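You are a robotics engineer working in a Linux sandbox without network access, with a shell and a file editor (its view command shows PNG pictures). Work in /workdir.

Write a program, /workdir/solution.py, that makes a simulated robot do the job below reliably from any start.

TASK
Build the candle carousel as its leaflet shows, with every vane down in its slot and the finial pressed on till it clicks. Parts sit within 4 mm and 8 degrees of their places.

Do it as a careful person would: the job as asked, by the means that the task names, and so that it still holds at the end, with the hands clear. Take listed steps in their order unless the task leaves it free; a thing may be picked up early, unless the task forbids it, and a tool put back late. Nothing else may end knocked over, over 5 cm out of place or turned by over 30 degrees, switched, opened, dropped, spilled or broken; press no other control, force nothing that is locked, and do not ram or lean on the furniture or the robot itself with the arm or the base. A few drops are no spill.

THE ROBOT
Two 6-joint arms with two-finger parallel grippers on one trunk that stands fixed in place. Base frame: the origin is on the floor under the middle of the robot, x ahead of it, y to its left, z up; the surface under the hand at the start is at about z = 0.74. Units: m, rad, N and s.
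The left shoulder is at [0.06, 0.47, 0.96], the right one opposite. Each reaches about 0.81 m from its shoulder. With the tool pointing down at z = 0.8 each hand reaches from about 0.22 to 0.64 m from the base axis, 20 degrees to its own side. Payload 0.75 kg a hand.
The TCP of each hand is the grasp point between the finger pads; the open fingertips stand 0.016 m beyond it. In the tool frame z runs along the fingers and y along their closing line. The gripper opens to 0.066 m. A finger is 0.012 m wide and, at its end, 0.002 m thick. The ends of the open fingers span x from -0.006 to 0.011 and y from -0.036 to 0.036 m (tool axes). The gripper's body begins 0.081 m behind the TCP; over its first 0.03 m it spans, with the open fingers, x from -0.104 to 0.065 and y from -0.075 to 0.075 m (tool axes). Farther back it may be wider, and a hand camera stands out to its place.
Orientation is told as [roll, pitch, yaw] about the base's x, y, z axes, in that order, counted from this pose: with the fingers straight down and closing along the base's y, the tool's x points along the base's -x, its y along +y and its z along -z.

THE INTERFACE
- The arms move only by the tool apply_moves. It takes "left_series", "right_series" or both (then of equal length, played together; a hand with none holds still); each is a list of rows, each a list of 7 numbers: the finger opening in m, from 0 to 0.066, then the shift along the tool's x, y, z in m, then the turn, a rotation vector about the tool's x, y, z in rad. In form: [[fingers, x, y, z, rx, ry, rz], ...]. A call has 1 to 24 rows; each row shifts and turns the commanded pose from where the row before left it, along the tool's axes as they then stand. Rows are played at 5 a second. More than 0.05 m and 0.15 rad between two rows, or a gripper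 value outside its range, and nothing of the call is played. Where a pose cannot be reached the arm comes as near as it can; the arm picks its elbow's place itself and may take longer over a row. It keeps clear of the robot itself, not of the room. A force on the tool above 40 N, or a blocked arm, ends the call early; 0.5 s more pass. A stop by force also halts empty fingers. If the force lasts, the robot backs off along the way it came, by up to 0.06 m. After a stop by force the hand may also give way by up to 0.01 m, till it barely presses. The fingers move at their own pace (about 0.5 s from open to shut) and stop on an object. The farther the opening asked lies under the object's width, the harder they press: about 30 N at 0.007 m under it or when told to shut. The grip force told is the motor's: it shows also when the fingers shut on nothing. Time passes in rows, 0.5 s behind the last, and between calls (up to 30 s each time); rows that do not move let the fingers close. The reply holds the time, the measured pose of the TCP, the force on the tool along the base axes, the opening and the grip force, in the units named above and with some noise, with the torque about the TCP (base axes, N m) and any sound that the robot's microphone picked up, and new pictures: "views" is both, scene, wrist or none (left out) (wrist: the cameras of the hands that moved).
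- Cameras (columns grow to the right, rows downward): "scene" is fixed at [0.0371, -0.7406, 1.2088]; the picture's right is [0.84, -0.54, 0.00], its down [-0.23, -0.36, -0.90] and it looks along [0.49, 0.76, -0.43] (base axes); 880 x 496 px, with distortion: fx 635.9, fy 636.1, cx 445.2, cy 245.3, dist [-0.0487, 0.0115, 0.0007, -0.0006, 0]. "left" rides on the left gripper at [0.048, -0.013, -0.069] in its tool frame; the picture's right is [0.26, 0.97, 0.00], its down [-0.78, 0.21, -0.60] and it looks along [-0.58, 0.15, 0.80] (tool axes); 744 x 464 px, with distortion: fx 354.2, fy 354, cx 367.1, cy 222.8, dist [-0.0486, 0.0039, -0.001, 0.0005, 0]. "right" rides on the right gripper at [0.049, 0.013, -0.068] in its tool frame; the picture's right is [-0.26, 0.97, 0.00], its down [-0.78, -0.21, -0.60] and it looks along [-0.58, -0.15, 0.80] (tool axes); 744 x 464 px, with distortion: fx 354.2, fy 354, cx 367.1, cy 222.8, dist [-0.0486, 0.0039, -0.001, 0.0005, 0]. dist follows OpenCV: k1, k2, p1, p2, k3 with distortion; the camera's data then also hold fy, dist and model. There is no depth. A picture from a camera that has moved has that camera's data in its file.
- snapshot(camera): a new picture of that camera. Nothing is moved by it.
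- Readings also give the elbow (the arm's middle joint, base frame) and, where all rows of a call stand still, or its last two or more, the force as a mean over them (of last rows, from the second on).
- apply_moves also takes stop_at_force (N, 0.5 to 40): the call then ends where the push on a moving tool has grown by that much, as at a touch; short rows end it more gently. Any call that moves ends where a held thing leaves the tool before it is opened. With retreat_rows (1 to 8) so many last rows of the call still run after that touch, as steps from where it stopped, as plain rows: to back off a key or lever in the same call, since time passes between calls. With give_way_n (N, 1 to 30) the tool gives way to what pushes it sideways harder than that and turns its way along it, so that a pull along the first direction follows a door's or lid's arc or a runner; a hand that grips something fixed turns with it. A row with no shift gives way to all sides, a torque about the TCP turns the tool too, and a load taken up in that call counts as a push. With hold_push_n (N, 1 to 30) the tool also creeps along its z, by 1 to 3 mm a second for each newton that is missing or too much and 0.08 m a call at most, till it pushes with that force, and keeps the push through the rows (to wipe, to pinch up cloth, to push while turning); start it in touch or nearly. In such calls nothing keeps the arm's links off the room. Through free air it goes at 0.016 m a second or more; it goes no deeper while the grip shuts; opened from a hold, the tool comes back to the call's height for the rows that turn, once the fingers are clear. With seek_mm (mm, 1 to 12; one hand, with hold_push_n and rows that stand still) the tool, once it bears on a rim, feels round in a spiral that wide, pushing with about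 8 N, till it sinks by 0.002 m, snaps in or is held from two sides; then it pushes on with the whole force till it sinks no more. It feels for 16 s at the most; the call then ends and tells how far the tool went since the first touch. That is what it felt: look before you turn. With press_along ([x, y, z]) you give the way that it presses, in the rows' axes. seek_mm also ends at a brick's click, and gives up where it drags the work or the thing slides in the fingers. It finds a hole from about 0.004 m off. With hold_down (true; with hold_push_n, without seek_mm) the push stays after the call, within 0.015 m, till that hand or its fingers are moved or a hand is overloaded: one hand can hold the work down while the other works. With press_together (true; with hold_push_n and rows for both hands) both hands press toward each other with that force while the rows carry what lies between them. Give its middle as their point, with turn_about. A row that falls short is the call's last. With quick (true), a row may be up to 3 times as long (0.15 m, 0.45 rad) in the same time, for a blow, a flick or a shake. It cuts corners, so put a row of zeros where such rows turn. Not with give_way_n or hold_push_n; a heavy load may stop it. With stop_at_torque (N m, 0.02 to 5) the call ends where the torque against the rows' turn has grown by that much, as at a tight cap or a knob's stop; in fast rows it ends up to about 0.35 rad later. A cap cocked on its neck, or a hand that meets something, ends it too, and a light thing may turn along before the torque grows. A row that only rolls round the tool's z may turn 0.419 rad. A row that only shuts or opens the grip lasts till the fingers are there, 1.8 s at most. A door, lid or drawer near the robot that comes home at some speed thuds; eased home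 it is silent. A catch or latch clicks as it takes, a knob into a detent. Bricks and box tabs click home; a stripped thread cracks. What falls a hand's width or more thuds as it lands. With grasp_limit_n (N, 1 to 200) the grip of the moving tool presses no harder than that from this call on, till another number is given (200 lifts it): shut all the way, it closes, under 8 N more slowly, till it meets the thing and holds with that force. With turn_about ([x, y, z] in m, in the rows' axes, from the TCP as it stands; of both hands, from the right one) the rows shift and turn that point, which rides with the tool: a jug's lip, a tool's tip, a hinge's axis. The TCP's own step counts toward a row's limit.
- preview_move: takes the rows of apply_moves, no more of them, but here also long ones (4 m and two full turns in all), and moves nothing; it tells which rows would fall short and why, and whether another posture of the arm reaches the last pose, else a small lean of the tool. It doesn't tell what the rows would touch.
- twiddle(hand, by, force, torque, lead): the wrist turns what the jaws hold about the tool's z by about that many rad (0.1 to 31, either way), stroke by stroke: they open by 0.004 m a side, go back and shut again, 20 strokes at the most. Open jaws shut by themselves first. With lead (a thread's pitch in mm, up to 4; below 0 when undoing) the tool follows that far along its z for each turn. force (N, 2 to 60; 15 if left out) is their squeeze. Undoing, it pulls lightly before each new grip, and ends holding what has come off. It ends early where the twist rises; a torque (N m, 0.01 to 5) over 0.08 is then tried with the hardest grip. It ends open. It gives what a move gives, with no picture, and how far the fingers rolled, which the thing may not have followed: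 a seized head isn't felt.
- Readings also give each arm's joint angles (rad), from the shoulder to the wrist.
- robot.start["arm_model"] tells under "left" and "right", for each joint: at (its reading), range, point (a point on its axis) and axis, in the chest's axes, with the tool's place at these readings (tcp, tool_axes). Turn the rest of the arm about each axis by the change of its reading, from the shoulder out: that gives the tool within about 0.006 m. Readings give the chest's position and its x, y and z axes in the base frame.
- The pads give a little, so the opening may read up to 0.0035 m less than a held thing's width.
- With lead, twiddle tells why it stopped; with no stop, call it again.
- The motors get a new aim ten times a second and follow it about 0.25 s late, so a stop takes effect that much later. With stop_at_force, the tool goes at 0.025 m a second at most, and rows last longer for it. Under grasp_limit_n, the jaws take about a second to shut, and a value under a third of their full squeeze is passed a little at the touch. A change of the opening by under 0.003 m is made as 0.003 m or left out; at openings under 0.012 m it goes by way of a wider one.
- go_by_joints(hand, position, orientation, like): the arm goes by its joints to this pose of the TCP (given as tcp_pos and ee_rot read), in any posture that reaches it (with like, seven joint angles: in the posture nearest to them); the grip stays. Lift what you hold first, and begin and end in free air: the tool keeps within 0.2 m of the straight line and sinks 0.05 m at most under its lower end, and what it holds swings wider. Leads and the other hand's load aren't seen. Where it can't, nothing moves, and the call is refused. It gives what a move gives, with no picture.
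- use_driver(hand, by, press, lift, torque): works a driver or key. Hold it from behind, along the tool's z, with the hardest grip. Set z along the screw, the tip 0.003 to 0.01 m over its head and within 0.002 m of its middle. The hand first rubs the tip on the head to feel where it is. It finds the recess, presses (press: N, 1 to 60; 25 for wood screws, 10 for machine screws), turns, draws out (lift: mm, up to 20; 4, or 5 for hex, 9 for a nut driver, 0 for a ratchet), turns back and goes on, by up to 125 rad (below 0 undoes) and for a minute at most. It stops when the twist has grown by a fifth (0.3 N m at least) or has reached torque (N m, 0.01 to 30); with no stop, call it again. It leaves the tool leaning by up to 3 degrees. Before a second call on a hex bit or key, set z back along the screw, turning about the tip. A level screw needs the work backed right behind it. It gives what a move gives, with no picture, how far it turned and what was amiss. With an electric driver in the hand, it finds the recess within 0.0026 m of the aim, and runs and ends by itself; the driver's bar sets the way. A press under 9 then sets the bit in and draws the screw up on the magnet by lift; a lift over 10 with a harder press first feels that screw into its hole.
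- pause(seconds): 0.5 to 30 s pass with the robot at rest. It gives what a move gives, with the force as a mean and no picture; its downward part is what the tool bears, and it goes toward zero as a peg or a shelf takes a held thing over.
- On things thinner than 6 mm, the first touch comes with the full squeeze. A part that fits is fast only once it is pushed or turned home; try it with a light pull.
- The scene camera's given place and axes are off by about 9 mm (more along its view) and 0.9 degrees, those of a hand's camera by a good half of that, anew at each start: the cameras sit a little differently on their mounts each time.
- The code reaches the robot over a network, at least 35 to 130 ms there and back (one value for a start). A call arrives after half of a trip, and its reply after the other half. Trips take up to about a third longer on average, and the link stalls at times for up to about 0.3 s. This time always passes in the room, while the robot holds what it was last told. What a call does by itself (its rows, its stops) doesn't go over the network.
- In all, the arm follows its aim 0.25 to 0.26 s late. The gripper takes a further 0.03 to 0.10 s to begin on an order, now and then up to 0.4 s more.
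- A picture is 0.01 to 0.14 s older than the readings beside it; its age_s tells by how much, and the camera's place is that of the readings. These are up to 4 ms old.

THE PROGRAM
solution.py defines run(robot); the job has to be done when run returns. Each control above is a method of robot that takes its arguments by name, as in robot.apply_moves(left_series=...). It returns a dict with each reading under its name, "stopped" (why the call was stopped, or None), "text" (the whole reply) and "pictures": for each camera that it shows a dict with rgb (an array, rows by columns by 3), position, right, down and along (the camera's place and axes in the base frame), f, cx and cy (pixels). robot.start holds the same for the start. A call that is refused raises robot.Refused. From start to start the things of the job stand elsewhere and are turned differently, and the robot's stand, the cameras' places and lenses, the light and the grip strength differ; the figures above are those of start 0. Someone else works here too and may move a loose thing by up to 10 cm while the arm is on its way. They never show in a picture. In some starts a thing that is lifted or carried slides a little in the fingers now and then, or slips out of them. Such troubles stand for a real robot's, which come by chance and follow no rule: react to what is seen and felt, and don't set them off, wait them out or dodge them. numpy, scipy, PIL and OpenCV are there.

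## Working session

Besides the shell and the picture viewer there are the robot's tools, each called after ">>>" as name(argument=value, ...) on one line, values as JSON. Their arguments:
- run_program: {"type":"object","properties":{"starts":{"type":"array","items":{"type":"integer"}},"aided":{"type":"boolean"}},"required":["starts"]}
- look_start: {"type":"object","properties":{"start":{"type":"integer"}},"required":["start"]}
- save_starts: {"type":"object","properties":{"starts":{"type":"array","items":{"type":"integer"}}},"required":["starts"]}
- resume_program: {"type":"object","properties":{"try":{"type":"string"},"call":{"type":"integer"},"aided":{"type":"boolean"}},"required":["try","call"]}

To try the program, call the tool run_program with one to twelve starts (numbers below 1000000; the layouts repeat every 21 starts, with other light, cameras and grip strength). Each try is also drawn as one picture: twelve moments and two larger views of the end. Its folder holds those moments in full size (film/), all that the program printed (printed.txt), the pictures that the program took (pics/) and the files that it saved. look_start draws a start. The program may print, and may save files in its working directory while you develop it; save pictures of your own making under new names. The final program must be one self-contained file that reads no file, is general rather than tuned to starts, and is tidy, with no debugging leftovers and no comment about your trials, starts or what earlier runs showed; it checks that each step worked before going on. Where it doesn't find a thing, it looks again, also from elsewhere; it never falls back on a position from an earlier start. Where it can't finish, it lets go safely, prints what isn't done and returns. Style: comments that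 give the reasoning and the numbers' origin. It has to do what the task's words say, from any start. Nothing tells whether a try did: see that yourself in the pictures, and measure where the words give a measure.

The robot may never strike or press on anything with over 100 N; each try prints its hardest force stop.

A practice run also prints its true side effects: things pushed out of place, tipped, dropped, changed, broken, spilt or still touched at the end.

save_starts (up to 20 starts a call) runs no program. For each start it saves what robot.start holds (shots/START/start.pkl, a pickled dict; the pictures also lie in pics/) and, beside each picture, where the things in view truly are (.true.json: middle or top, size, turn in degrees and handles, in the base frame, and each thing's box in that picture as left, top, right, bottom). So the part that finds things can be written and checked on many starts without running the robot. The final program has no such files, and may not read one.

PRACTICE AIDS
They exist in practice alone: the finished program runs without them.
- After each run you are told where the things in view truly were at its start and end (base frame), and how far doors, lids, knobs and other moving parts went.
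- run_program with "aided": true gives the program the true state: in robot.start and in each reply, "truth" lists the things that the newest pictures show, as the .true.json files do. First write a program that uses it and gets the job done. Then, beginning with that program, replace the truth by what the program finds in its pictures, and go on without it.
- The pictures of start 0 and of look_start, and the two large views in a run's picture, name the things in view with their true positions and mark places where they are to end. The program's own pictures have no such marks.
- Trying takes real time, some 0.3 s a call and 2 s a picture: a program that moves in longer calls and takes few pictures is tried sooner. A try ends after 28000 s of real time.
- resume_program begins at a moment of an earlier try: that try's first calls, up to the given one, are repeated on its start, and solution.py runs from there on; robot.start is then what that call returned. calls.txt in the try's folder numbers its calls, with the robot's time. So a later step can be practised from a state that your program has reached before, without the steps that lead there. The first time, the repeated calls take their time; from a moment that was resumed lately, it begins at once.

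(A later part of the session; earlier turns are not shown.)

```bash
cd /workdir; cat src/35_parts.py src/70_room.py src/75_grips.py
```

```text
# ---------------------------------------------------------------------------------------------
# The kit and the gripper, in millimetres as measured in calibrated pictures. A part's z axis
# points up when it is mounted, and its origin is the middle of the face that it rests on then.
# ---------------------------------------------------------------------------------------------

def peg(radius, foot, top, at=(0, 0, 0), colour=CREAM):
    return Turned(colour, [(0, foot), (radius, foot), (radius, top - 2.1), (radius - 1.35, top), (0, top)], at, 1.2)


def slot_rim(T):
    return apply(T, np.array([[-4.9, -2.3, 0], [4.9, -2.3, 0], [4.9, 2.3, 0], [-4.9, 2.3, 0]]))


POST_PLACES = circle(82, 16, n=2, start=90 * DEG)
CUP_PLACES = circle(84, 18, n=4, start=45 * DEG)
TREE_PLACES = circle(36, 5, n=3)
SLOT_PLACES = turn(2, np.arange(6) * 60 * DEG) @ shift([17, 0, 22])

BASE = Shape(
    Turned(WALNUT, [(0, 0), (105.9, 0), (105.9, 12), (101.9, 16), (0, 16)], step=2),
    Turned(BRASS, [(0, 16), (8, 16), (8, 19), (0, 19)]), peg(2.8, 19, 42, colour=STEEL),
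    *[peg(4.05, 16, 32, (x, y, 0)) for x, y, _ in POST_PLACES],
    *[Turned(BRASS, [(0, 16), (15, 16), (15, 18), (9.6, 18), (9.6, 30), (6.7, 30), (6.7, 18)], (x, y, 0))
      for x, y, _ in CUP_PLACES])
PLATTER = Shape(
    Turned(WHITE, [(3, 5), (3, 0), (54, 0), (54, 5), (0, 5)]),
    Turned(ORANGE, [(0, 5), (9, 5), (9, 33.3), (4, 39.4), (0, 39.4)]),
    Turned(STEEL, [(0, 39.4), (3, 39.4), (3, 162), (1, 165), (0, 165)]),
    *[peg(2.95, 5, 15.2, (x, y, 0)) for x, y, _ in TREE_PLACES])
TREE = Shape(
    Turned(ORANGE, [(3.2, 8), (3.2, 0), (8.4, 0), (8.4, 12), (0, 12)]),
    Turned(GREEN, [(0, 12), (13, 12), (13, 20.8), (7.5, 27.9), (10.4, 27.9), (5, 39.9), (7.4, 39.9), (.6, 56), (0, 56)]))
POST = Shape(Turned(ORANGE, [
    (4.3, 10), (4.3, 0), (12, 0), (12, 17), (7, 23.7), (9.4, 33.3), (7.5, 49.6), (7.5, 99.8), (9.5, 110), (7, 117),
    (10, 121), (10, 125), (3.9, 125), (3.9, 137.1), (1.9, 140), (0, 140)]))
BEAM = Shape(
    Solid(WALNUT, box((-11, 11), (-95, 95), (0, 10))),
    *[Hole(WALNUT, circle(4.6, 10, (0, y))) for y in (-82, 0, 82)],
    *[Hole(WALNUT, circle(4.6, 0, (0, y))[::-1], -EZ) for y in (-82, 0, 82)])
TAPER = Shape(Turned(RED, [(0, 0), (6.4, 0), (6.4, 64), (2, 72), (0, 72)]))
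HUB = Shape(
    Solid(RED, np.vstack([circle(31.2, z, n=6, start=30 * DEG) for z in (0, 22)])), peg(3, 22, 30),
    *[Hole(RED, slot_rim(T)) for T in SLOT_PLACES])
BLADE = shift([0, 0, 11.9]) @ turn(0, 28 * DEG)
BLADE_OUTLINE = np.array([(11.2, 4.9), (71, 18.2), (75.6, 16.8), (85, 5.8), (86.7, 2)])
VANE = Shape(
    Solid(CREAM, box((-4.5, 13.7), (-3.1, 3.1), (0, 17.7))),
    Solid(CREAM, np.vstack([box((-4.65, 4.65), (-2.05, 2.05), (0, -11.5)), box((-3.5, 3.5), (-1, 1), (-13.1,))])),
    Solid(CREAM, apply(BLADE, np.vstack([box((x,), (-w, w), (-1.1, 1.1)) for x, w in BLADE_OUTLINE]))))
FINIAL = Shape(Turned(BRASS, [
    (3.3, 8), (3.3, 0), (7.1, 0), (7.1, 9), (5.2, 20), (9.1, 25.5), (9.1, 34.4), (3.3, 39.4), (.4, 48.2), (0, 48.2)],
    step=1.2))
VANE_RACK = Shape(Solid(ORANGE, box((-12, 12), (-90, 90), (0, 16)), 2))
TAPER_RACK = Shape(Solid(ORANGE, box((-15, 15), (-95, 95), (0, 14)), 2))

# One finger when shut. Its inner face leans away from the tip by 0.1 mm for each mm.
FINGER_TIP = box((-2, 8), (0, 1.5), (16,))
FINGER_MIDDLE = box((-19, 16.9), (4.7, 22.1), (-30,))
FINGER_ROOT = np.vstack([box((-28, 30), (6, 29), (-52,)), box((-23, 23), (5, 30), (-74,))])
FINGERS = [Shape(Solid(BLACK, np.vstack([FINGER_TIP, FINGER_MIDDLE]) * [1, side, 1]),
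                 Solid(BLACK, np.vstack([FINGER_MIDDLE, FINGER_ROOT]) * [1, side, 1], 3)) for side in (1, -1)]
# Rail, motor, bracket, its case, wrist; the hand camera comes last, as it doesn't hide its own view.
PALM_BOXES = [((-39, 26), (-77, 77), (-100, -72)), ((-42, 20), (-46, 46), (-138, -100)),
              ((-70, -42), (-24, 24), (-138, -114)), ((-118, -70), (-26, 26), (-139, -92)),
              ((-27, 27), (-27, 27), (-228, -138)), ((26, 66), (-30, 30), (-94, -64))]
PALM = Shape(*[Solid(BLACK, box(*b), 4) for b in PALM_BOXES], feelers=512)
# Upper arm and forearm, in the frames after the second and third joint.
LINKS = {1: Shape(Solid(BLACK, box((-25, 80), (-45, 45), (170, 325)), 8), feelers=128),
         2: Shape(Solid(BLACK, box((-25, 25), (-35, 35), (-25, 290)), 8), feelers=128)}


def finger_poses(T, opening):
    return [(finger, T @ shift(np.multiply.outer(opening, side / 2 * EY))) for finger, side in zip(FINGERS, (1, -1))]
# ---------------------------------------------------------------------------------------------
# Keeping clear of things
# ---------------------------------------------------------------------------------------------

NEVER = 1e3      # the cost of what cannot be done
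ROOMY = .016     # clearances are not worked out beyond this
HOME = {hand: np.array([0, -.39, 1.75, 0, 1.3, 0]) for hand in HANDS}


class Solids:
    """The convex pieces of placed shapes, given as (shape, pose)."""

    def __init__(self, placed):
        self.placed = list(placed)
        self.planes = np.vstack([shape.planes @ inv(T) for shape, T in self.placed]).astype(np.float32)
        bounds = np.array([(P.min(0), P.max(0)) for shape, T in self.placed for P in (apply(T, h) for h in shape.hulls)])
        self.low, self.high = np.float32(bounds[:, 0]), np.float32(bounds[:, 1])

    def gap(self, shape, T, most=ROOMY):
        """How far a shape in each of the poses T stays from these solids."""
        if len(T) > 250:
            return np.concatenate([self.gap(shape, T[k:k + 250], most) for k in range(0, len(T), 250)])
        points, centres, radii = shape.bunches
        gaps, centres, reach = np.full(len(T), most), np.float32(apply(T, centres)), np.float32(radii[:, None] + most)
        low, high = centres - reach, centres + reach
        # Boxes round all poses, then round each pose and each bunch, sort out what is far away.
        k = np.nonzero(((self.low < high.max((0, 1), initial=-9)) & (self.high > low.min((0, 1), initial=9))).all(1))[0]
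        i, j = np.nonzero(((self.low[k] < high.max(1)[:, None]) & (self.high[k] > low.min(1)[:, None])).all(2))
        j, b = np.nonzero(((self.low[k := k[j], None] < high[i]) & (self.high[k, None] > low[i])).all(2))
        i, planes = i[j], self.planes[k[j]]
        near = ((planes[..., :3] @ centres[i, b, :, None])[..., 0] + planes[..., 3]).max(1) < reach[b, 0]
        i, b, planes = i[near], b[near], planes[near] @ np.float32(T[i[near]])
        np.minimum.at(gaps, i, (planes[..., :3] @ np.float32(points[b]).transpose(0, 2, 1) + planes[..., 3:]).max(1).min(1))
        return gaps

    def least_gap(self, parts):
        """The least gap of several shapes, given as (shape, poses, margin), for each set of poses."""
        gaps = np.full(len(parts[0][1]), ROOMY)
        for shape, T, margin in parts:
            alive = gaps > -1 * MM
            gaps[alive] = np.minimum(gaps[alive], self.gap(shape, T[alive], ROOMY + margin) - margin)
        return gaps


def gripper_parts(T, opening):
    """The margins make up for the spacing of the feelers, and for what the model leaves out."""
    return [(finger, F, 0.) for finger, F in finger_poses(T, opening)] + [(PALM, T, 5 * MM)]


def arm_parts(hand, q, opening, load=None):
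    frames = link_frames(hand, q)
    return (gripper_parts(frames[-1], opening) + [(link, frames[k], 12 * MM) for k, link in LINKS.items()]
            + ([(load.shape, frames[-1] @ load.T, 0.)] if load else []))


def awkwardness(arm, q):
    """The cost of postures. They keep some way from the joints' ends, from a stretched elbow and
    a straight wrist (where rows are ambiguous), and from folding the bracket onto the forearm."""
    read = q - arm.offsets
    spare = np.minimum(read - JOINT_LOW, JOINT_HIGH - read) - (.04, .02, .04, .08, .05, .08)
    fold = 2 - .35 * np.maximum(-np.cos(q[..., 5]), 0) - read[..., 4]
    slack = np.stack([spare.min(-1), read[..., 2] - .38, read[..., 4] - .16, fold], -1)
    cost = (np.maximum(1 - slack / (.12, .35, .3, .15), 0) ** 2).sum(-1) + .03 * (q[..., 3] ** 2 + q[..., 5] ** 2)
    return np.where(slack.min(-1) > 0, cost, NEVER)


def tightness(gap, least=.8 * MM):
    """The cost of a small clearance."""
    return np.where(gap > least, 2.5 * np.maximum(1 - gap / (7 * MM), 0) ** 2, NEVER)


def travel(a, b):
    """About how far the hand goes between postures, from each joint's usual lever."""
    return norm((b - a) * (.5, .55, .45, .2, .22, .13))


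def find_way(arm, start, goal, solids, opening, load):
    """Postures that lead clear of the solids, and their clearances (a lazy roadmap); None if none do."""
    hand = arm.hand

    def gaps(q):
        return solids.least_gap(arm_parts(hand, q, opening, load))

    # Near a tight end the way may be as tight, but it has to open out from there.
    ends = np.array([start, goal])
    end_gaps = np.minimum(gaps(ends), ROOMY) - 1.5 * MM

    def wanted(q):
        return np.minimum((end_gaps + .12 * travel(q[:, None], ends)).min(1), .012)

    def leg(a, b):
        q = np.linspace(a, b, int(travel(a, b) / .008) + 2)[1:]
        gap = gaps(q)
        return (q, gap) if (gap >= wanted(q)).all() else None

    legs = {(0, 1): leg(start, goal)}
    if legs[0, 1]:
        return legs[0, 1]
    nodes = ends
    for count in (120, 300, 500):
        along = np.clip(DICE.uniform(-.4, 1.4, (count, 1)), 0, 1)
        T = forward(hand, start + along * (goal - start) + DICE.normal(size=(count, 6)) * DICE.random((count, 1)) ** 2
                    * (.25, .1, .1, .6, .4, .6))
        # Ways mostly open upwards, towards the shoulder, or back along the fingers.
        back, up, out = DICE.random((3, count, 1)) ** 1.5
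        away = back * unit(SHOULDER[hand] - T[:, :3, 3]) * (.15, .15, 0) + .22 * up * EZ - .08 * out * T[:, :3, 2]
        q = np.vstack([HOME[hand], inverse(hand, shift(away) @ T)])
        q = q[awkwardness(arm, q) < NEVER]
        nodes = np.vstack([nodes, q[gaps(q) >= wanted(q)]])
        lengths = travel(nodes[:, None], nodes) + .04
        for (a, b), found in legs.items():
            lengths[a, b] *= bool(found)
        for _ in range(count):
            before, chain = csgraph.dijkstra(lengths, indices=0, return_predecessors=True)[1], [1]
            while chain[0] > 0:
                chain.insert(0, before[chain[0]])
            if chain[0] < 0:
                break
            for a, b in zip(chain, chain[1:]):
                if (a, b) not in legs:
                    legs[a, b] = leg(nodes[a], nodes[b])
                if not legs[a, b]:
                    lengths[a, b] = 0
                    break
            else:
                return [np.concatenate(column) for column in zip(*[legs[ab] for ab in zip(chain, chain[1:])])]
    return None


def paced(start, q, gaps):
    """One posture for each row: slow at the ends, at corners (which the lag cuts) and where it is tight."""
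    q, gaps = np.vstack([start, q]), np.r_[gaps[0], gaps]
    steps = np.maximum(travel(q[:-1], q[1:]), 1e-9)
    way, s = np.diff(q, axis=0) / steps[:, None], np.r_[0, np.cumsum(steps)]
    bend = np.r_[2, travel(way[:-1], way[1:]), 2]
    speed = np.minimum(np.clip(2.6 * gaps, .006, .042), .004 + .006 / (bend + .1))
    speed[1:] = np.minimum(speed[1:], .13 / np.maximum(norm(way[:, 3:]) + abs(way[:, :3]).sum(1) / 2, 1e-6))
    speed = np.sqrt((speed ** 2 + 2 * .008 * abs(s[:, None] - s)).min(1))
    rows = np.r_[0, np.cumsum(2 * steps / (speed[:-1] + speed[1:]))]
    at = np.linspace(0, rows[-1], int(rows[-1]) + 2)[1:]
    return np.stack([np.interp(at, rows, column) for column in q.T], 1)
# ---------------------------------------------------------------------------------------------
# Ways to hold the parts
# ---------------------------------------------------------------------------------------------

BACK_OFF = 25 * MM    # how far the open fingers come and go along their own length
PADS = np.array([3, 0, 10]) * MM   # where the pads meet a part, in the tool frame


def resemblance(A, B):
    """1 for equal tool poses, falling to 0 at about 23 mm or 35 degrees between them."""
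    return np.maximum(1 - norm(norm((A - B)[..., :3, :] * (1, 0, 1, 30))) / .7, 0)


class Grips:
    """Poses of the tool in a part's frame: `G` as it holds the part and `open_at` before the fingers
    shut. Each has the width between the pads, the opening with which they come, and a cost."""

    def __init__(self, G, open_at, width, opening, cost):
        self.G, self.open_at, self.width, self.opening, self.cost = G, open_at, width, opening, cost

    @classmethod
    def of(cls, G, width, cost=0.):
        G = np.reshape(G, (-1, 4, 4))
        width, cost = (np.broadcast_to(a, len(G)) for a in (width, cost))
        # Openings under 12 mm are not set directly; 4 mm a side are well beyond the arm's scatter.
        return cls(G, G, width, np.clip(width + 8 * MM, 13 * MM, OPEN), cost)

    @classmethod
    def joined(cls, sets):
        return cls(*map(np.concatenate, zip(*[vars(grips).values() for grips in sets])))

    def __len__(self):
        return len(self.G)

    def __getitem__(self, index):
        return Grips(*[a[np.atleast_1d(index)] for a in vars(self).values()])

    def turned(self, turns):
        """Each grip after each of the turns of the part."""
        return Grips(*[(turns @ a[:, None]).reshape(-1, 4, 4) if a.ndim > 1 else a.repeat(len(turns))
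                       for a in vars(self).values()])

    def priced(self, cost):
        return Grips(self.G, self.open_at, self.width, self.opening, np.minimum(cost, NEVER))

    def best(self, count):
        """The cheapest ones, but not many that are alike."""
        chosen, costs = [], self.cost.copy()
        while len(chosen) < count and costs.min(initial=NEVER) < NEVER:
            chosen.append(costs.argmin())
            costs = np.maximum(costs, self.cost + 3 * resemblance(self.G, self.G[chosen[-1]]))
            costs[chosen] = NEVER
        return self[np.array(chosen, int)]

    def room(self, shape):
        """How near the part comes to the open fingers on their way in."""
        part = Solids([(shape, np.eye(4))])
        return np.min([part.least_gap(gripper_parts(self.open_at @ shift(-back * BACK_OFF * EZ), self.opening))
                       for back in (0, .5, 1)], 0)

    def skewed(self, shape, count):
        """Grips that come up to 35 degrees askew; a light part swings into line as the pads shut."""
        grips = self[DICE.integers(len(self), size=count)]
        skews = unit(DICE.normal(size=(count, 3)) * (1, 0, 1)) * DICE.uniform(8, 35, (count, 1)) * DEG
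        grips.open_at = grips.G @ shift(PADS) @ pose(rotation(skews), np.zeros(3)) @ shift(-PADS)
        grips.opening = np.minimum(grips.opening + .03 * norm(skews), OPEN)
        grips.cost = grips.cost + .5 + 8 * norm(skews) ** 2
        return grips[grips.room(shape) > 2 * MM]


def pinches(point, width, cost, T=np.eye(4), sides=(0,), depths=(9,), step=7.5):
    """Grips that close on a point (mm) along the y axis of T, coming from all round that axis;
    `depths` are the point's z in the tool frame, where the fingers end at 16."""
    roll, side, depth = grid(np.arange(0, 360, step) * DEG, np.array(sides) * DEG, depths)
    G = shift(np.array(point) * MM) @ T @ turn(1, roll) @ turn(2, side) @ shift(-np.outer(depth, MM * EZ) - PADS * EX)
    return Grips.of(G, width * MM, cost + .15 * (depth - 9))


def grips_on(shape, *spots):
    """Those of the pinches in which nothing but the pads comes near the part."""
    grips = Grips.joined(spots)
    touch = Solids([(shape, np.eye(4))]).least_gap(gripper_parts(grips.G, grips.width))
    return grips[(grips.room(shape) > .9 * MM) & (touch > -.4 * MM)]


BOTH = (0, 180)
ON_BLADE = pose(BLADE @ turn(0, 90 * DEG), np.zeros(3))
GRIPS = {
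    'platter': grips_on(PLATTER, *[pinches((0, 0, z), 6, cost, turn(2, a * DEG), step=15)
                                   for z, cost in ((100, 0), (70, .2), (140, .6)) for a in range(0, 120, 15)]),
    'tree': grips_on(TREE, pinches((0, 0, 16.5), 26, 0, depths=(9, 12)), pinches((0, 0, 4.5), 16.8, 1, depths=(11.5,)),
                     pinches((0, 0, 28.5), 20.8, 2.5, depths=(11,)), pinches((0, 0, 40.5), 14.8, 3, depths=(11,))),
    'post': grips_on(POST, pinches((0, 0, 88), 15, .1), pinches((0, 0, 60), 15, 0), pinches((0, 0, 10), 24, 1)),
    'beam': grips_on(BEAM, *[pinches((0, y, 5), 22, y / 40, turn(2, 90 * DEG), BOTH, (11, 13)) for y in (0, 25, 50)]),
    'taper': grips_on(TAPER, *[pinches((0, 0, z), 12.8, cost, depths=(9, 12)) for z, cost in ((54, 0), (32, .1), (10, 1))]),
    'hub': grips_on(HUB, pinches((0, 0, 12), 54, 0, turn(2, 90 * DEG), BOTH)),
    'vane': grips_on(VANE, pinches((4.6, 0, 10.5), 6.2, 0, sides=BOTH, depths=(9, 12)),
                     pinches((0, 0, -6.5), 4.1, 1.5, sides=BOTH, depths=(11,), step=15),
                     pinches((8.5, 0, 8.85), 17.7, 1.5, turn(0, 90 * DEG), BOTH, (13,), 15),
                     *[pinches((x, 0, 11.9), 2.2, x / 60, ON_BLADE, BOTH, (11,)) for x in (32, 50, 68)]),
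    'finial': grips_on(FINIAL, pinches((0, 0, 30), 18.2, 0, depths=(10, 12.5)), pinches((0, 0, 5), 14.2, .5, depths=(12,))),
}
```

```bash
cd /workdir; cat src/80_plan.py src/85_watch.py
```

```text
# ---------------------------------------------------------------------------------------------
# Planning: which hand takes a part how, and whether it has to change hands on its way
# ---------------------------------------------------------------------------------------------

LIFT = 30 * MM     # a part is lifted straight up by this much
HOVER = 12 * MM    # and brought to this height above what it goes onto
HANDOVER = 3.      # the cost of changing hands


def holding(solids, arm, kind, grips, poses, rise):
    """The grips, priced with the least cost of holding a part in one of the poses (coming or
    going with open fingers, and rising or sinking with the part); and the tool's poses then."""
    T = (np.reshape(poses, (-1, 1, 4, 4)) @ kind.turns).reshape(-1, 4, 4) @ grips.open_at[:, None]
    steps = [(0, 0), (0, 1), (1, 0), (.5, 0), (0, .5)]

    def posture(T, back, up):
        return inverse(arm.hand, shift(up * rise * EZ) @ T @ shift(-back * BACK_OFF * EZ))

    # The postures are judged first; a wrist that lies this low would put the palm into the table.
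    costs = np.where(T[..., 2, 3] - .1 * T[..., 2, 2] > TABLE + .04, 0, NEVER)
    for back, up in steps[:3]:
        alive = costs < NEVER
        q = posture(T[alive], back, up)
        if back == up:
            there = np.zeros(costs.shape + (6,))
            there[alive] = q
        costs[alive] = np.maximum(costs[alive], awkwardness(arm, q) + NEVER * (abs(q - there[alive]).max(1) > .7))
    # Then the clearances, for each grip only as long as it may still gain by another pose.
    order, totals = np.argsort(costs, 1), np.full(costs.shape, NEVER)
    for some in np.split(order, (2, 6, 16), axis=1):
        i, j = np.nonzero(np.take_along_axis(costs, some, 1) < totals.min(1, keepdims=True) - .3)
        j, gaps = some[i, j], np.full(len(i), ROOMY)
        for back, up in steps:
            opening = (grips.width if up else grips.opening)[i]
            gaps = np.minimum(gaps, solids.least_gap(arm_parts(arm.hand, posture(T[i, j], back, up), opening)))
            i, j, gaps = (a[tightness(gaps) < NEVER] for a in (i, j, gaps))
        totals[i, j] = costs[i, j] + tightness(gaps)
    return grips.priced(grips.cost + totals.min(1)), T[np.arange(len(T)), totals.argmin(1)]


def pair_costs(held, grips):
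    """The cost of coming into each of the grips while the other hand has the part in `held`."""
    D = inv(held.G[0]) @ grips.G
    # The hands need room for their bodies; so they have to come from different sides.
    apart = np.arccos(np.clip(D[:, 2, 2], -1, 1))
    alive, gaps = np.nonzero(apart > 55 * DEG)[0], np.full(len(grips), ROOMY)
    giver = Solids((shape, T) for opening, back in ((held.width, 0), (held.opening, 0), (held.opening, BACK_OFF))
                   for shape, T, _ in gripper_parts(shift(-back * EZ), opening[0]))
    for back in (0, BACK_OFF):
        parts = gripper_parts(D[alive] @ shift(-back * EZ), grips.opening[alive])
        gaps[alive] = np.minimum(gaps[alive], giver.least_gap(parts[::-1]))
        alive = alive[gaps[alive] > 2 * MM]
    costs = np.full(len(grips), NEVER)
    costs[alive] = tightness(gaps[alive] - 1.2 * MM) + grips.cost[alive] + held.cost[0] + HANDOVER
    return costs


class Route:
    """Plans the way of one part to one of the seats, past solids among which it isn't counted.
    Tool poses like the `shunned` ones, in which something has gone wrong, cost more."""

    def __init__(self, arms, kind, solids, seats, depth, shunned):
        self.arms, self.kind, self.solids, self.seats, self.rise = arms, kind, solids, seats, depth + HOVER
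        self.shunned = shunned
        self.turns = kind.turns[::1 if kind.fold else 3]
        self.grips, self.known_ends, self.known_stands = GRIPS[kind.name], {}, {}

    def holding(self, hand, grips, poses, rise):
        grips, T = holding(self.solids, self.arms[hand], self.kind, grips, poses, rise)
        return grips.priced(grips.cost + sum(2 * resemblance(T, S) for S in self.shunned)), T

    def picks(self, hand, part, skewed):
        grips = self.grips
        if skewed:
            grips = Grips.joined([grips, grips.skewed(part.shape, 3000 if self.kind.fold else 600)])
        return self.holding(hand, grips, part.T, LIFT)[0].best(100)

    def mounting(self, hand, grips):
        return self.holding(hand, Grips.of(grips.G, grips.width, grips.cost), self.seats, self.rise)

    def ends(self, hand):
        """The best grips in which a hand can mount the part."""
        if hand not in self.known_ends:
            self.known_ends[hand] = self.mounting(hand, self.grips)[0].best(24)
        return self.known_ends[hand]

    def stands(self, hand):
        """Random tool poses in which a hand can hold out a part to the other one, with their costs."""
        if hand not in self.known_stands:
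            side, n = np.sign(SHOULDER[hand][1]), 9000
            T = shift(DICE.uniform((.3, -.2, .84), (.52, .2, 1.12), (n, 3))) @ tool_turn(
                side * DICE.uniform(-2.4, .3, n), np.arccos(DICE.uniform(-.6, 1, n)), DICE.uniform(-np.pi, np.pi, n))
            q, away = inverse(hand, T), inverse(hand, T @ shift(-BACK_OFF * EZ))
            # What slips from a low hold does not bounce far.
            costs = awkwardness(self.arms[hand], np.array([q, away])).max(0) + 4 * (T[:, 2, 3] - .84)
            good = np.nonzero(costs < 2.5)[0]
            self.known_stands[hand] = T[good], costs[good]
        return self.known_stands[hand]

    def meeting(self, hand, held, taken):
        """The cost and the giver's tool pose for passing the part from one grip into another."""
        T, costs = self.stands(hand)
        U = T @ inv(held.G[0]) @ taken.G[0]
        q, p = inverse(hand, T), [inverse(OTHER[hand], U @ shift(-back * EZ)) for back in (0, BACK_OFF)]
        costs = costs + awkwardness(self.arms[OTHER[hand]], np.array(p)).max(0) + NEVER * (abs(p[0] - p[1]).max(1) > .5)
        order = np.argsort(costs)[:40]
        order = order[costs[order] < NEVER]
        load = Body(self.kind.shape, inv(held.G[0]))
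        order = order[self.solids.least_gap(arm_parts(hand, q[order], held.opening[0], load)) >= ROOMY]
        order = order[self.solids.least_gap(arm_parts(OTHER[hand], p[0][order], taken.opening[0])) >= ROOMY]
        for k in order[:4]:
            giver, taker = arm_parts(hand, q[k], 0.), arm_parts(OTHER[hand], np.array(p)[:, k], 0.)
            if min(Solids(part[:2] for part in giver[3:]).least_gap(taker).min(),
                   Solids(part[:2] for part in giver).least_gap(taker[3:]).min()) >= ROOMY:
                return costs[k], T[k]
        return NEVER, None

    def by_one_handover(self, hand, held):
        """Chains of grips with their costs, leaving out that of the meetings."""
        ends = self.ends(OTHER[hand]).turned(self.turns)
        costs = np.array([pair_costs(held[a], ends) for a in range(len(held))])
        for a, b in zip(*np.unravel_index(np.argsort(costs, None), costs.shape)):
            yield costs[a, b], (held[a], ends[b])

    def by_two_handovers(self, hand, held):
        turns, ends = self.turns, self.ends(hand).best(8)
        relay = self.grips.best(150 if self.kind.fold else 50).turned(turns)
        if len(ends):
            first, second = (np.array([pair_costs(grips[k], relay) for k in range(len(grips))]) for grips in (held, ends))
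            first, second = (costs.reshape(len(costs), -1, len(turns)).swapaxes(0, 1) for costs in (first, second))
            total = first.min((1, 2)) + second.min((1, 2))
            for c in np.argsort(total):
                (a, s), (b, t) = (np.unravel_index(costs[c].argmin(), costs.shape[1:]) for costs in (first, second))
                last = ends[b].turned(turns[None, s] @ inv(turns[t]))
                yield total[c], (held[a], relay[c * len(turns) + s], last)

    def plan(self, sources):
        """The cheapest way on from the grips that each hand has or can get.

        Gives the cost, the hand, its chain of grips and the giver's tool pose at the first handover."""
        best = NEVER, None, (), None
        for hand, held in sources.items():
            direct = held.priced(self.mounting(hand, held)[0].cost).best(1)
            if len(direct) and direct.cost[0] < best[0]:
                best = direct.cost[0], hand, (direct,), None
        for count, chains, most in ((1, self.by_one_handover, 16), (2, self.by_two_handovers, 8)):
            for hand, held in sources.items():
                if len(held) and held.cost.min() + count * (HANDOVER + 1) < best[0]:
                    for cost, chain in itertools.islice(chains(hand, held.best(most)), 60):
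                        if cost + count >= best[0]:
                            break
                        meetings = []
                        for giver, a, b in zip((hand, OTHER[hand]), chain, chain[1:]):
                            if cost < best[0]:
                                meetings.append(self.meeting(giver, a, b))
                                cost += meetings[-1][0]
                        if cost < best[0]:
                            best = cost, hand, chain, meetings[0][1]
        return best
# ---------------------------------------------------------------------------------------------
# Keeping track of the room
# ---------------------------------------------------------------------------------------------

# Postures of the left arm that show the table from many sides with every joint at varied angles,
# which the calibration needs; the hand stays 0.2 m above the table. The right arm mirrors them.
SURVEY = np.array([
    [-.92, -.09, 1.85, .46, 1.55, 1.01], [.3, .07, 1.84, -.74, 1.56, .5], [-.29, .08, 1.67, .13, 1.08, 2.19],
    [-.41, .46, 1.01, -.18, 1.57, 2.26], [-.8, .47, 1.21, .7, 1.21, 2.07], [-.78, .31, 1.3, -.08, 1.36, 2.62],
    [.09, .09, 1.82, -.76, 1.06, -1.62], [-.81, -.49, 2.4, .64, .59, -2.2], [-.9, .09, 1.66, .05, .87, -1.07]])
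# In these orders the arms are never in each other's way.
SURVEYS = {'left': SURVEY, 'right': SURVEY[[0, 8, 4, 7, 6, 2, 5, 3, 1]] * (-1, 1, 1, -1, 1, -1)}
# The part of the table that the arms can work on, a little above its top.
GROUND = np.stack(grid(np.linspace(.2, .78, 20), np.linspace(-.52, .52, 35), [TABLE + .02]), -1)


def upright(T):
    return pose(swing(T[:3, 2], EZ) @ T[:3, :3], T[:3, 3])


def lay_to_rest(body):
    """Put right what pictures leave open: no part stands on its tip, and what nearly stands, stands."""
    name, up = body.kind.name, body.T[2, 2]
    if name == 'beam' and abs(body.T[2, 0]) > .8:
        return
    if name == 'beam':
        body.T = body.T @ turned(5, 1, 180 * (up < 0))[0]
    elif up < -.9 and not body.kind.fold:
        body.T = body.T @ body.kind.likes[1]
    if body.T[2, 2] > np.cos((20 if name == 'beam' and abs(body.T[2, 1]) < .03 else 9) * DEG) and name != 'vane':
        middle = shift(body.shape.middle)
        body.T = upright(body.T @ middle) @ inv(middle)


class Watch:
    """The rig, and what it knows of the things around it."""

    def __init__(self, robot):
        self.rig, self.things, self.around, self.doubtful = Rig(robot), [], [], []
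        self.arms, self.mounted, self.lost, self.base, self.mat = self.rig.arms, {}, [], None, None

    def load(self, hand):
        return next((body for body in self.things if body.hand == hand), None)

    def all_of(self, name):
        return [body for body in self.things if body.kind.name == name]

    def loose(self, name):
        return [body for body in self.all_of(name) if body not in self.mounted]

    def solids(self, without=None, arms=(), wary=True):
        """Everything that stands in the room, and the given arms with what they hold."""
        placed = [(body.shape, body.pose(self.rig.stances))
                  for body in self.things + self.lost + self.around + wary * self.doubtful
                  if body is not without and body.hand in (None, *arms)]
        for hand in arms:
            placed += [part[:2] for part in arm_parts(hand, self.rig.joints(hand), self.arms[hand].stance.opening)]
        return Solids(placed)

    def go(self, hand, goal, insist=True):
        """Take an arm to a posture, round whatever is in its way; tells whether there was a way."""
        start, arm = self.rig.joints(hand), self.arms[hand]
        if travel(start, goal) < 3 * MM:
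            return True
        way = find_way(arm, start, goal, self.solids(arms=[OTHER[hand]]), arm.stance.opening, self.load(hand))
        if way:
            self.rig.fix_aim(hand)
            self.rig.follow({hand: paced(start, *way)})
        elif insist:
            raise Trouble('there is no clear way for the %s arm' % hand)
        return bool(way)

    def go_home(self, hand):
        if travel(self.rig.joints(hand), HOME[hand]) > .03:
            self.go(hand, HOME[hand])

    def vantage(self, hand, P, distance, seen_from=(), coming=()):
        """A posture from which a hand's camera sees most of the points P, from a new side; it
        leaves room for the shapes that are `coming`. None if there is no such posture."""
        arm, n, point = self.arms[hand], 6000, P.mean(0)
        azimuth, rise = DICE.uniform(-np.pi, np.pi, n), DICE.uniform(15, 80, n) * DEG
        far = distance * DICE.uniform(.9, 1.9, n)
        # The points are put a little above the picture's middle, clear of the camera's own fingers.
        eyes = (shift(point) @ turn(2, azimuth) @ turn(1, rise + np.pi / 2) @ shift(-np.outer(far, EZ))
                @ turn(2, DICE.uniform(-np.pi, np.pi, n)) @ turn(0, -.15))
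        q = inverse(hand, eyes @ inv(self.rig.calibration.eyes[hand]))
        costs = awkwardness(arm, q) + 2 * far / distance + .7 * travel(q, self.rig.joints(hand))
        for eye in seen_from:
            apart = angle_between(eyes[:, :3, 3] - point, eye - point)
            costs += 4 * (1 - np.sin(apart)) ** 2 / len(seen_from) ** .5
        solids = Solids(self.solids(arms=[OTHER[hand]]).placed + list(coming))
        order = np.argsort(costs)[:min(250, (costs < NEVER).sum())]
        order = order[solids.least_gap(arm_parts(hand, q[order], arm.stance.opening, self.load(hand))) >= ROOMY][:30]
        screens = [(shape, T, 0.) for shape, T in solids.placed[:len(solids.placed) - len(coming)]]
        for k in order:
            costs[k] += 6 * (1 - unhidden(P, eyes[k, :3, 3], screens).mean())
        return q[order[costs[order].argmin()]] if len(order) else None

    def survey(self):
        """Look round with both arms, calibrate them and find the kit."""
        rig = self.rig
        views = [rig.view(hand, rig.robot.start['pictures'][hand]) for hand in HANDS]
        for k in range(len(SURVEY) + 1):
            ends = {hand: (rig.joints(hand), np.vstack([SURVEYS[hand], HOME[hand]])[k]) for hand in HANDS}
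            count = int(max(max(travel(a, b) / .033, abs(b - a).sum() / .12) for a, b in ends.values())) + 4
            along = .5 - .5 * np.cos(np.linspace(0, np.pi, count + 1)[1:, None])
            rig.follow({hand: a + (b - a) * along for hand, (a, b) in ends.items()})
            views += rig.look(*HANDS * (k < len(SURVEY)))
        rig.calibration.adjust(views, feature_tracks(views))
        rig.note(rig.reply)
        self.detect(views, GROUND, .62)
        if not self.all_of('base'):
            raise Trouble('the base is not to be seen')
        self.base = self.all_of('base')[0]
        self.base.T = pose(turn(2, wrap(heading(self.base.T[:3, 0]), np.pi)), self.base.T[:3, 3])
        self.mounted[self.base], self.mat = None, find_mat(views, self.base)
        self.around, self.doubtful = surroundings(*self.mat, rig.calibration.cloud)
        self.search(views)
        # The posts come on pegs, which stay behind.
        self.around += [block((-.005, .005), (-.005, .005), (0, .016), post.T) for post in self.all_of('post') if post.T[2, 2] > .99]

    def missing(self):
        return [name for name, kind in KINDS.items() if len(self.all_of(name)) < kind.count]

    def detect(self, views, P, least):
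        """Add what is missing of the kit, as far as the views show it over the points P."""
        volume = Volume(views, (*P.min(0)[:2] - .03, TABLE - .009), (*P.max(0)[:2] + .03, .9))
        for body in self.things:
            if body.hand is None:
                volume.explain(body)
        for name in self.missing():
            kind, standing = KINDS[name], [body for body in self.things if body.hand is None]
            tapers = np.array([body.T[:3, 3] for body in self.loose('taper')])
            if name == 'taper rack' and len(tapers) == 4 and self.all_of('base'):
                # It is much hidden, but lies along the tapers that stand in it.
                along = np.linalg.svd(tapers - tapers.mean(0))[2][0]
                T = pose(turn(2, heading(along) + np.pi / 2), np.r_[tapers.mean(0)[:2], self.all_of('base')[0].T[2, 3]])
                found = [refine(views, kind, [T], standing, 2 * MM)]
                volume.explain(found[0])
            else:
                found = find(volume, views, kind, kind.count - len(self.all_of(name)), standing, least)
            for body in found:
                lay_to_rest(body)
            self.things += found

    def forget(self, body):
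        """A part is not where it was thought to be. Till it is found, the arms keep clear of that place."""
        self.lost.append(Body(body.shape, body.pose(self.rig.stances)))
        self.things.remove(body)
        self.mounted.pop(body, None)
        for rider in [rider for rider, support in self.mounted.items() if support is body]:
            self.forget(rider)

    def look_round(self, P, views, times=3):
        """Add to the views till they show nearly all of the points P so many times, from near."""
        def shown(view):
            eye = view.T[:3, 3]
            screens = view.grippers() + [(body.shape, body.pose(view.stances), 0.) for body in self.things if not body.hand]
            return view.contains(view.project(P), 20) & (norm(P - eye) < .38) & unhidden(P, eye, screens)

        near, lack = norm(P[:, None] - P) < .1, np.full(len(P), float(times)) - sum(map(shown, views))
        while (need := near @ np.maximum(lack, 0)).max() > .3 * near.sum(1).max():
            patch = near[need.argmax()]
            middle = P[patch].mean(0)
            eyes = [view.T[:3, 3] for view in best_views(views, middle, times)]
            # What no camera gets to see is given up after a few tries.
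            lack[patch] -= .5
            for hand in sorted(HANDS, key=lambda hand: norm(SHOULDER[hand] - middle) + .3 * bool(self.load(hand))):
                q = self.vantage(hand, P[patch], .19, eyes)
                if q is not None and self.go(hand, q, insist=False):
                    views += self.rig.look(hand)
                    lack -= shown(views[-1]) * np.where(patch, .5, 1)
                    break

    def search(self, views):
        """Look for what is missing: where it was lost, then farther and farther round."""
        for radius, times, least in ((.13, 4, .7), (.26, 3, .68), (99, 4, .58)):
            away = norm(GROUND[:, None, :2] - np.reshape([body.middle[:2] for body in self.lost], (-1, 2))).min(1, initial=9)
            P = GROUND[away < radius]
            if len(P) and self.missing():
                self.look_round(P, views, times)
                self.recheck(views)
                self.detect(views, GROUND[away < radius + .06], least)
        self.lost = []

    def recheck(self, views):
        """Put right the loose parts that the views show, and forget those that are not there."""
        for body in [body for body in self.things if not (body in self.mounted or body.hand or body.kind.fixed)]:
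            seen = refine(views, body.kind, [body.T], [other for other in self.things if other is not body], 2.5 * MM)
            if seen.points > 80 and seen.match > .62:
                body.T = seen.T
                lay_to_rest(body)
            elif seen.points > 120 and seen.match < .45:
                self.forget(body)

    def measure(self, views, spreads, hand, reach=8):
        """Fit bodies for the use of one arm as it stands; what is mounted on them moves along."""
        before = {body: body.T for body in spreads}
        # The platter spins freely, and its trees show better than it does how far it has turned.
        riders = [(tree, body) for tree, body in self.mounted.items()
                  if tree.kind.name == 'tree' and body in spreads and tree not in spreads]
        poses = fit(views, spreads, self.things, reach, self.arms[hand].stance, riders)
        for body, T in before.items():
            if not body.kind.fold:
                # A round part's turn about its axis means nothing, and must not make a hand turn.
                body.T = pose(swing(T[:3, 2], body.T[:3, 2]) @ T[:3, :3], body.T[:3, 3])
            self.move_riders(body, body.T @ inv(T), spreads)
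        return poses

    def move_riders(self, body, move, but=()):
        for rider, support in self.mounted.items():
            if support is body and rider not in but:
                rider.T = move @ rider.T
                self.move_riders(rider, move, but)
```

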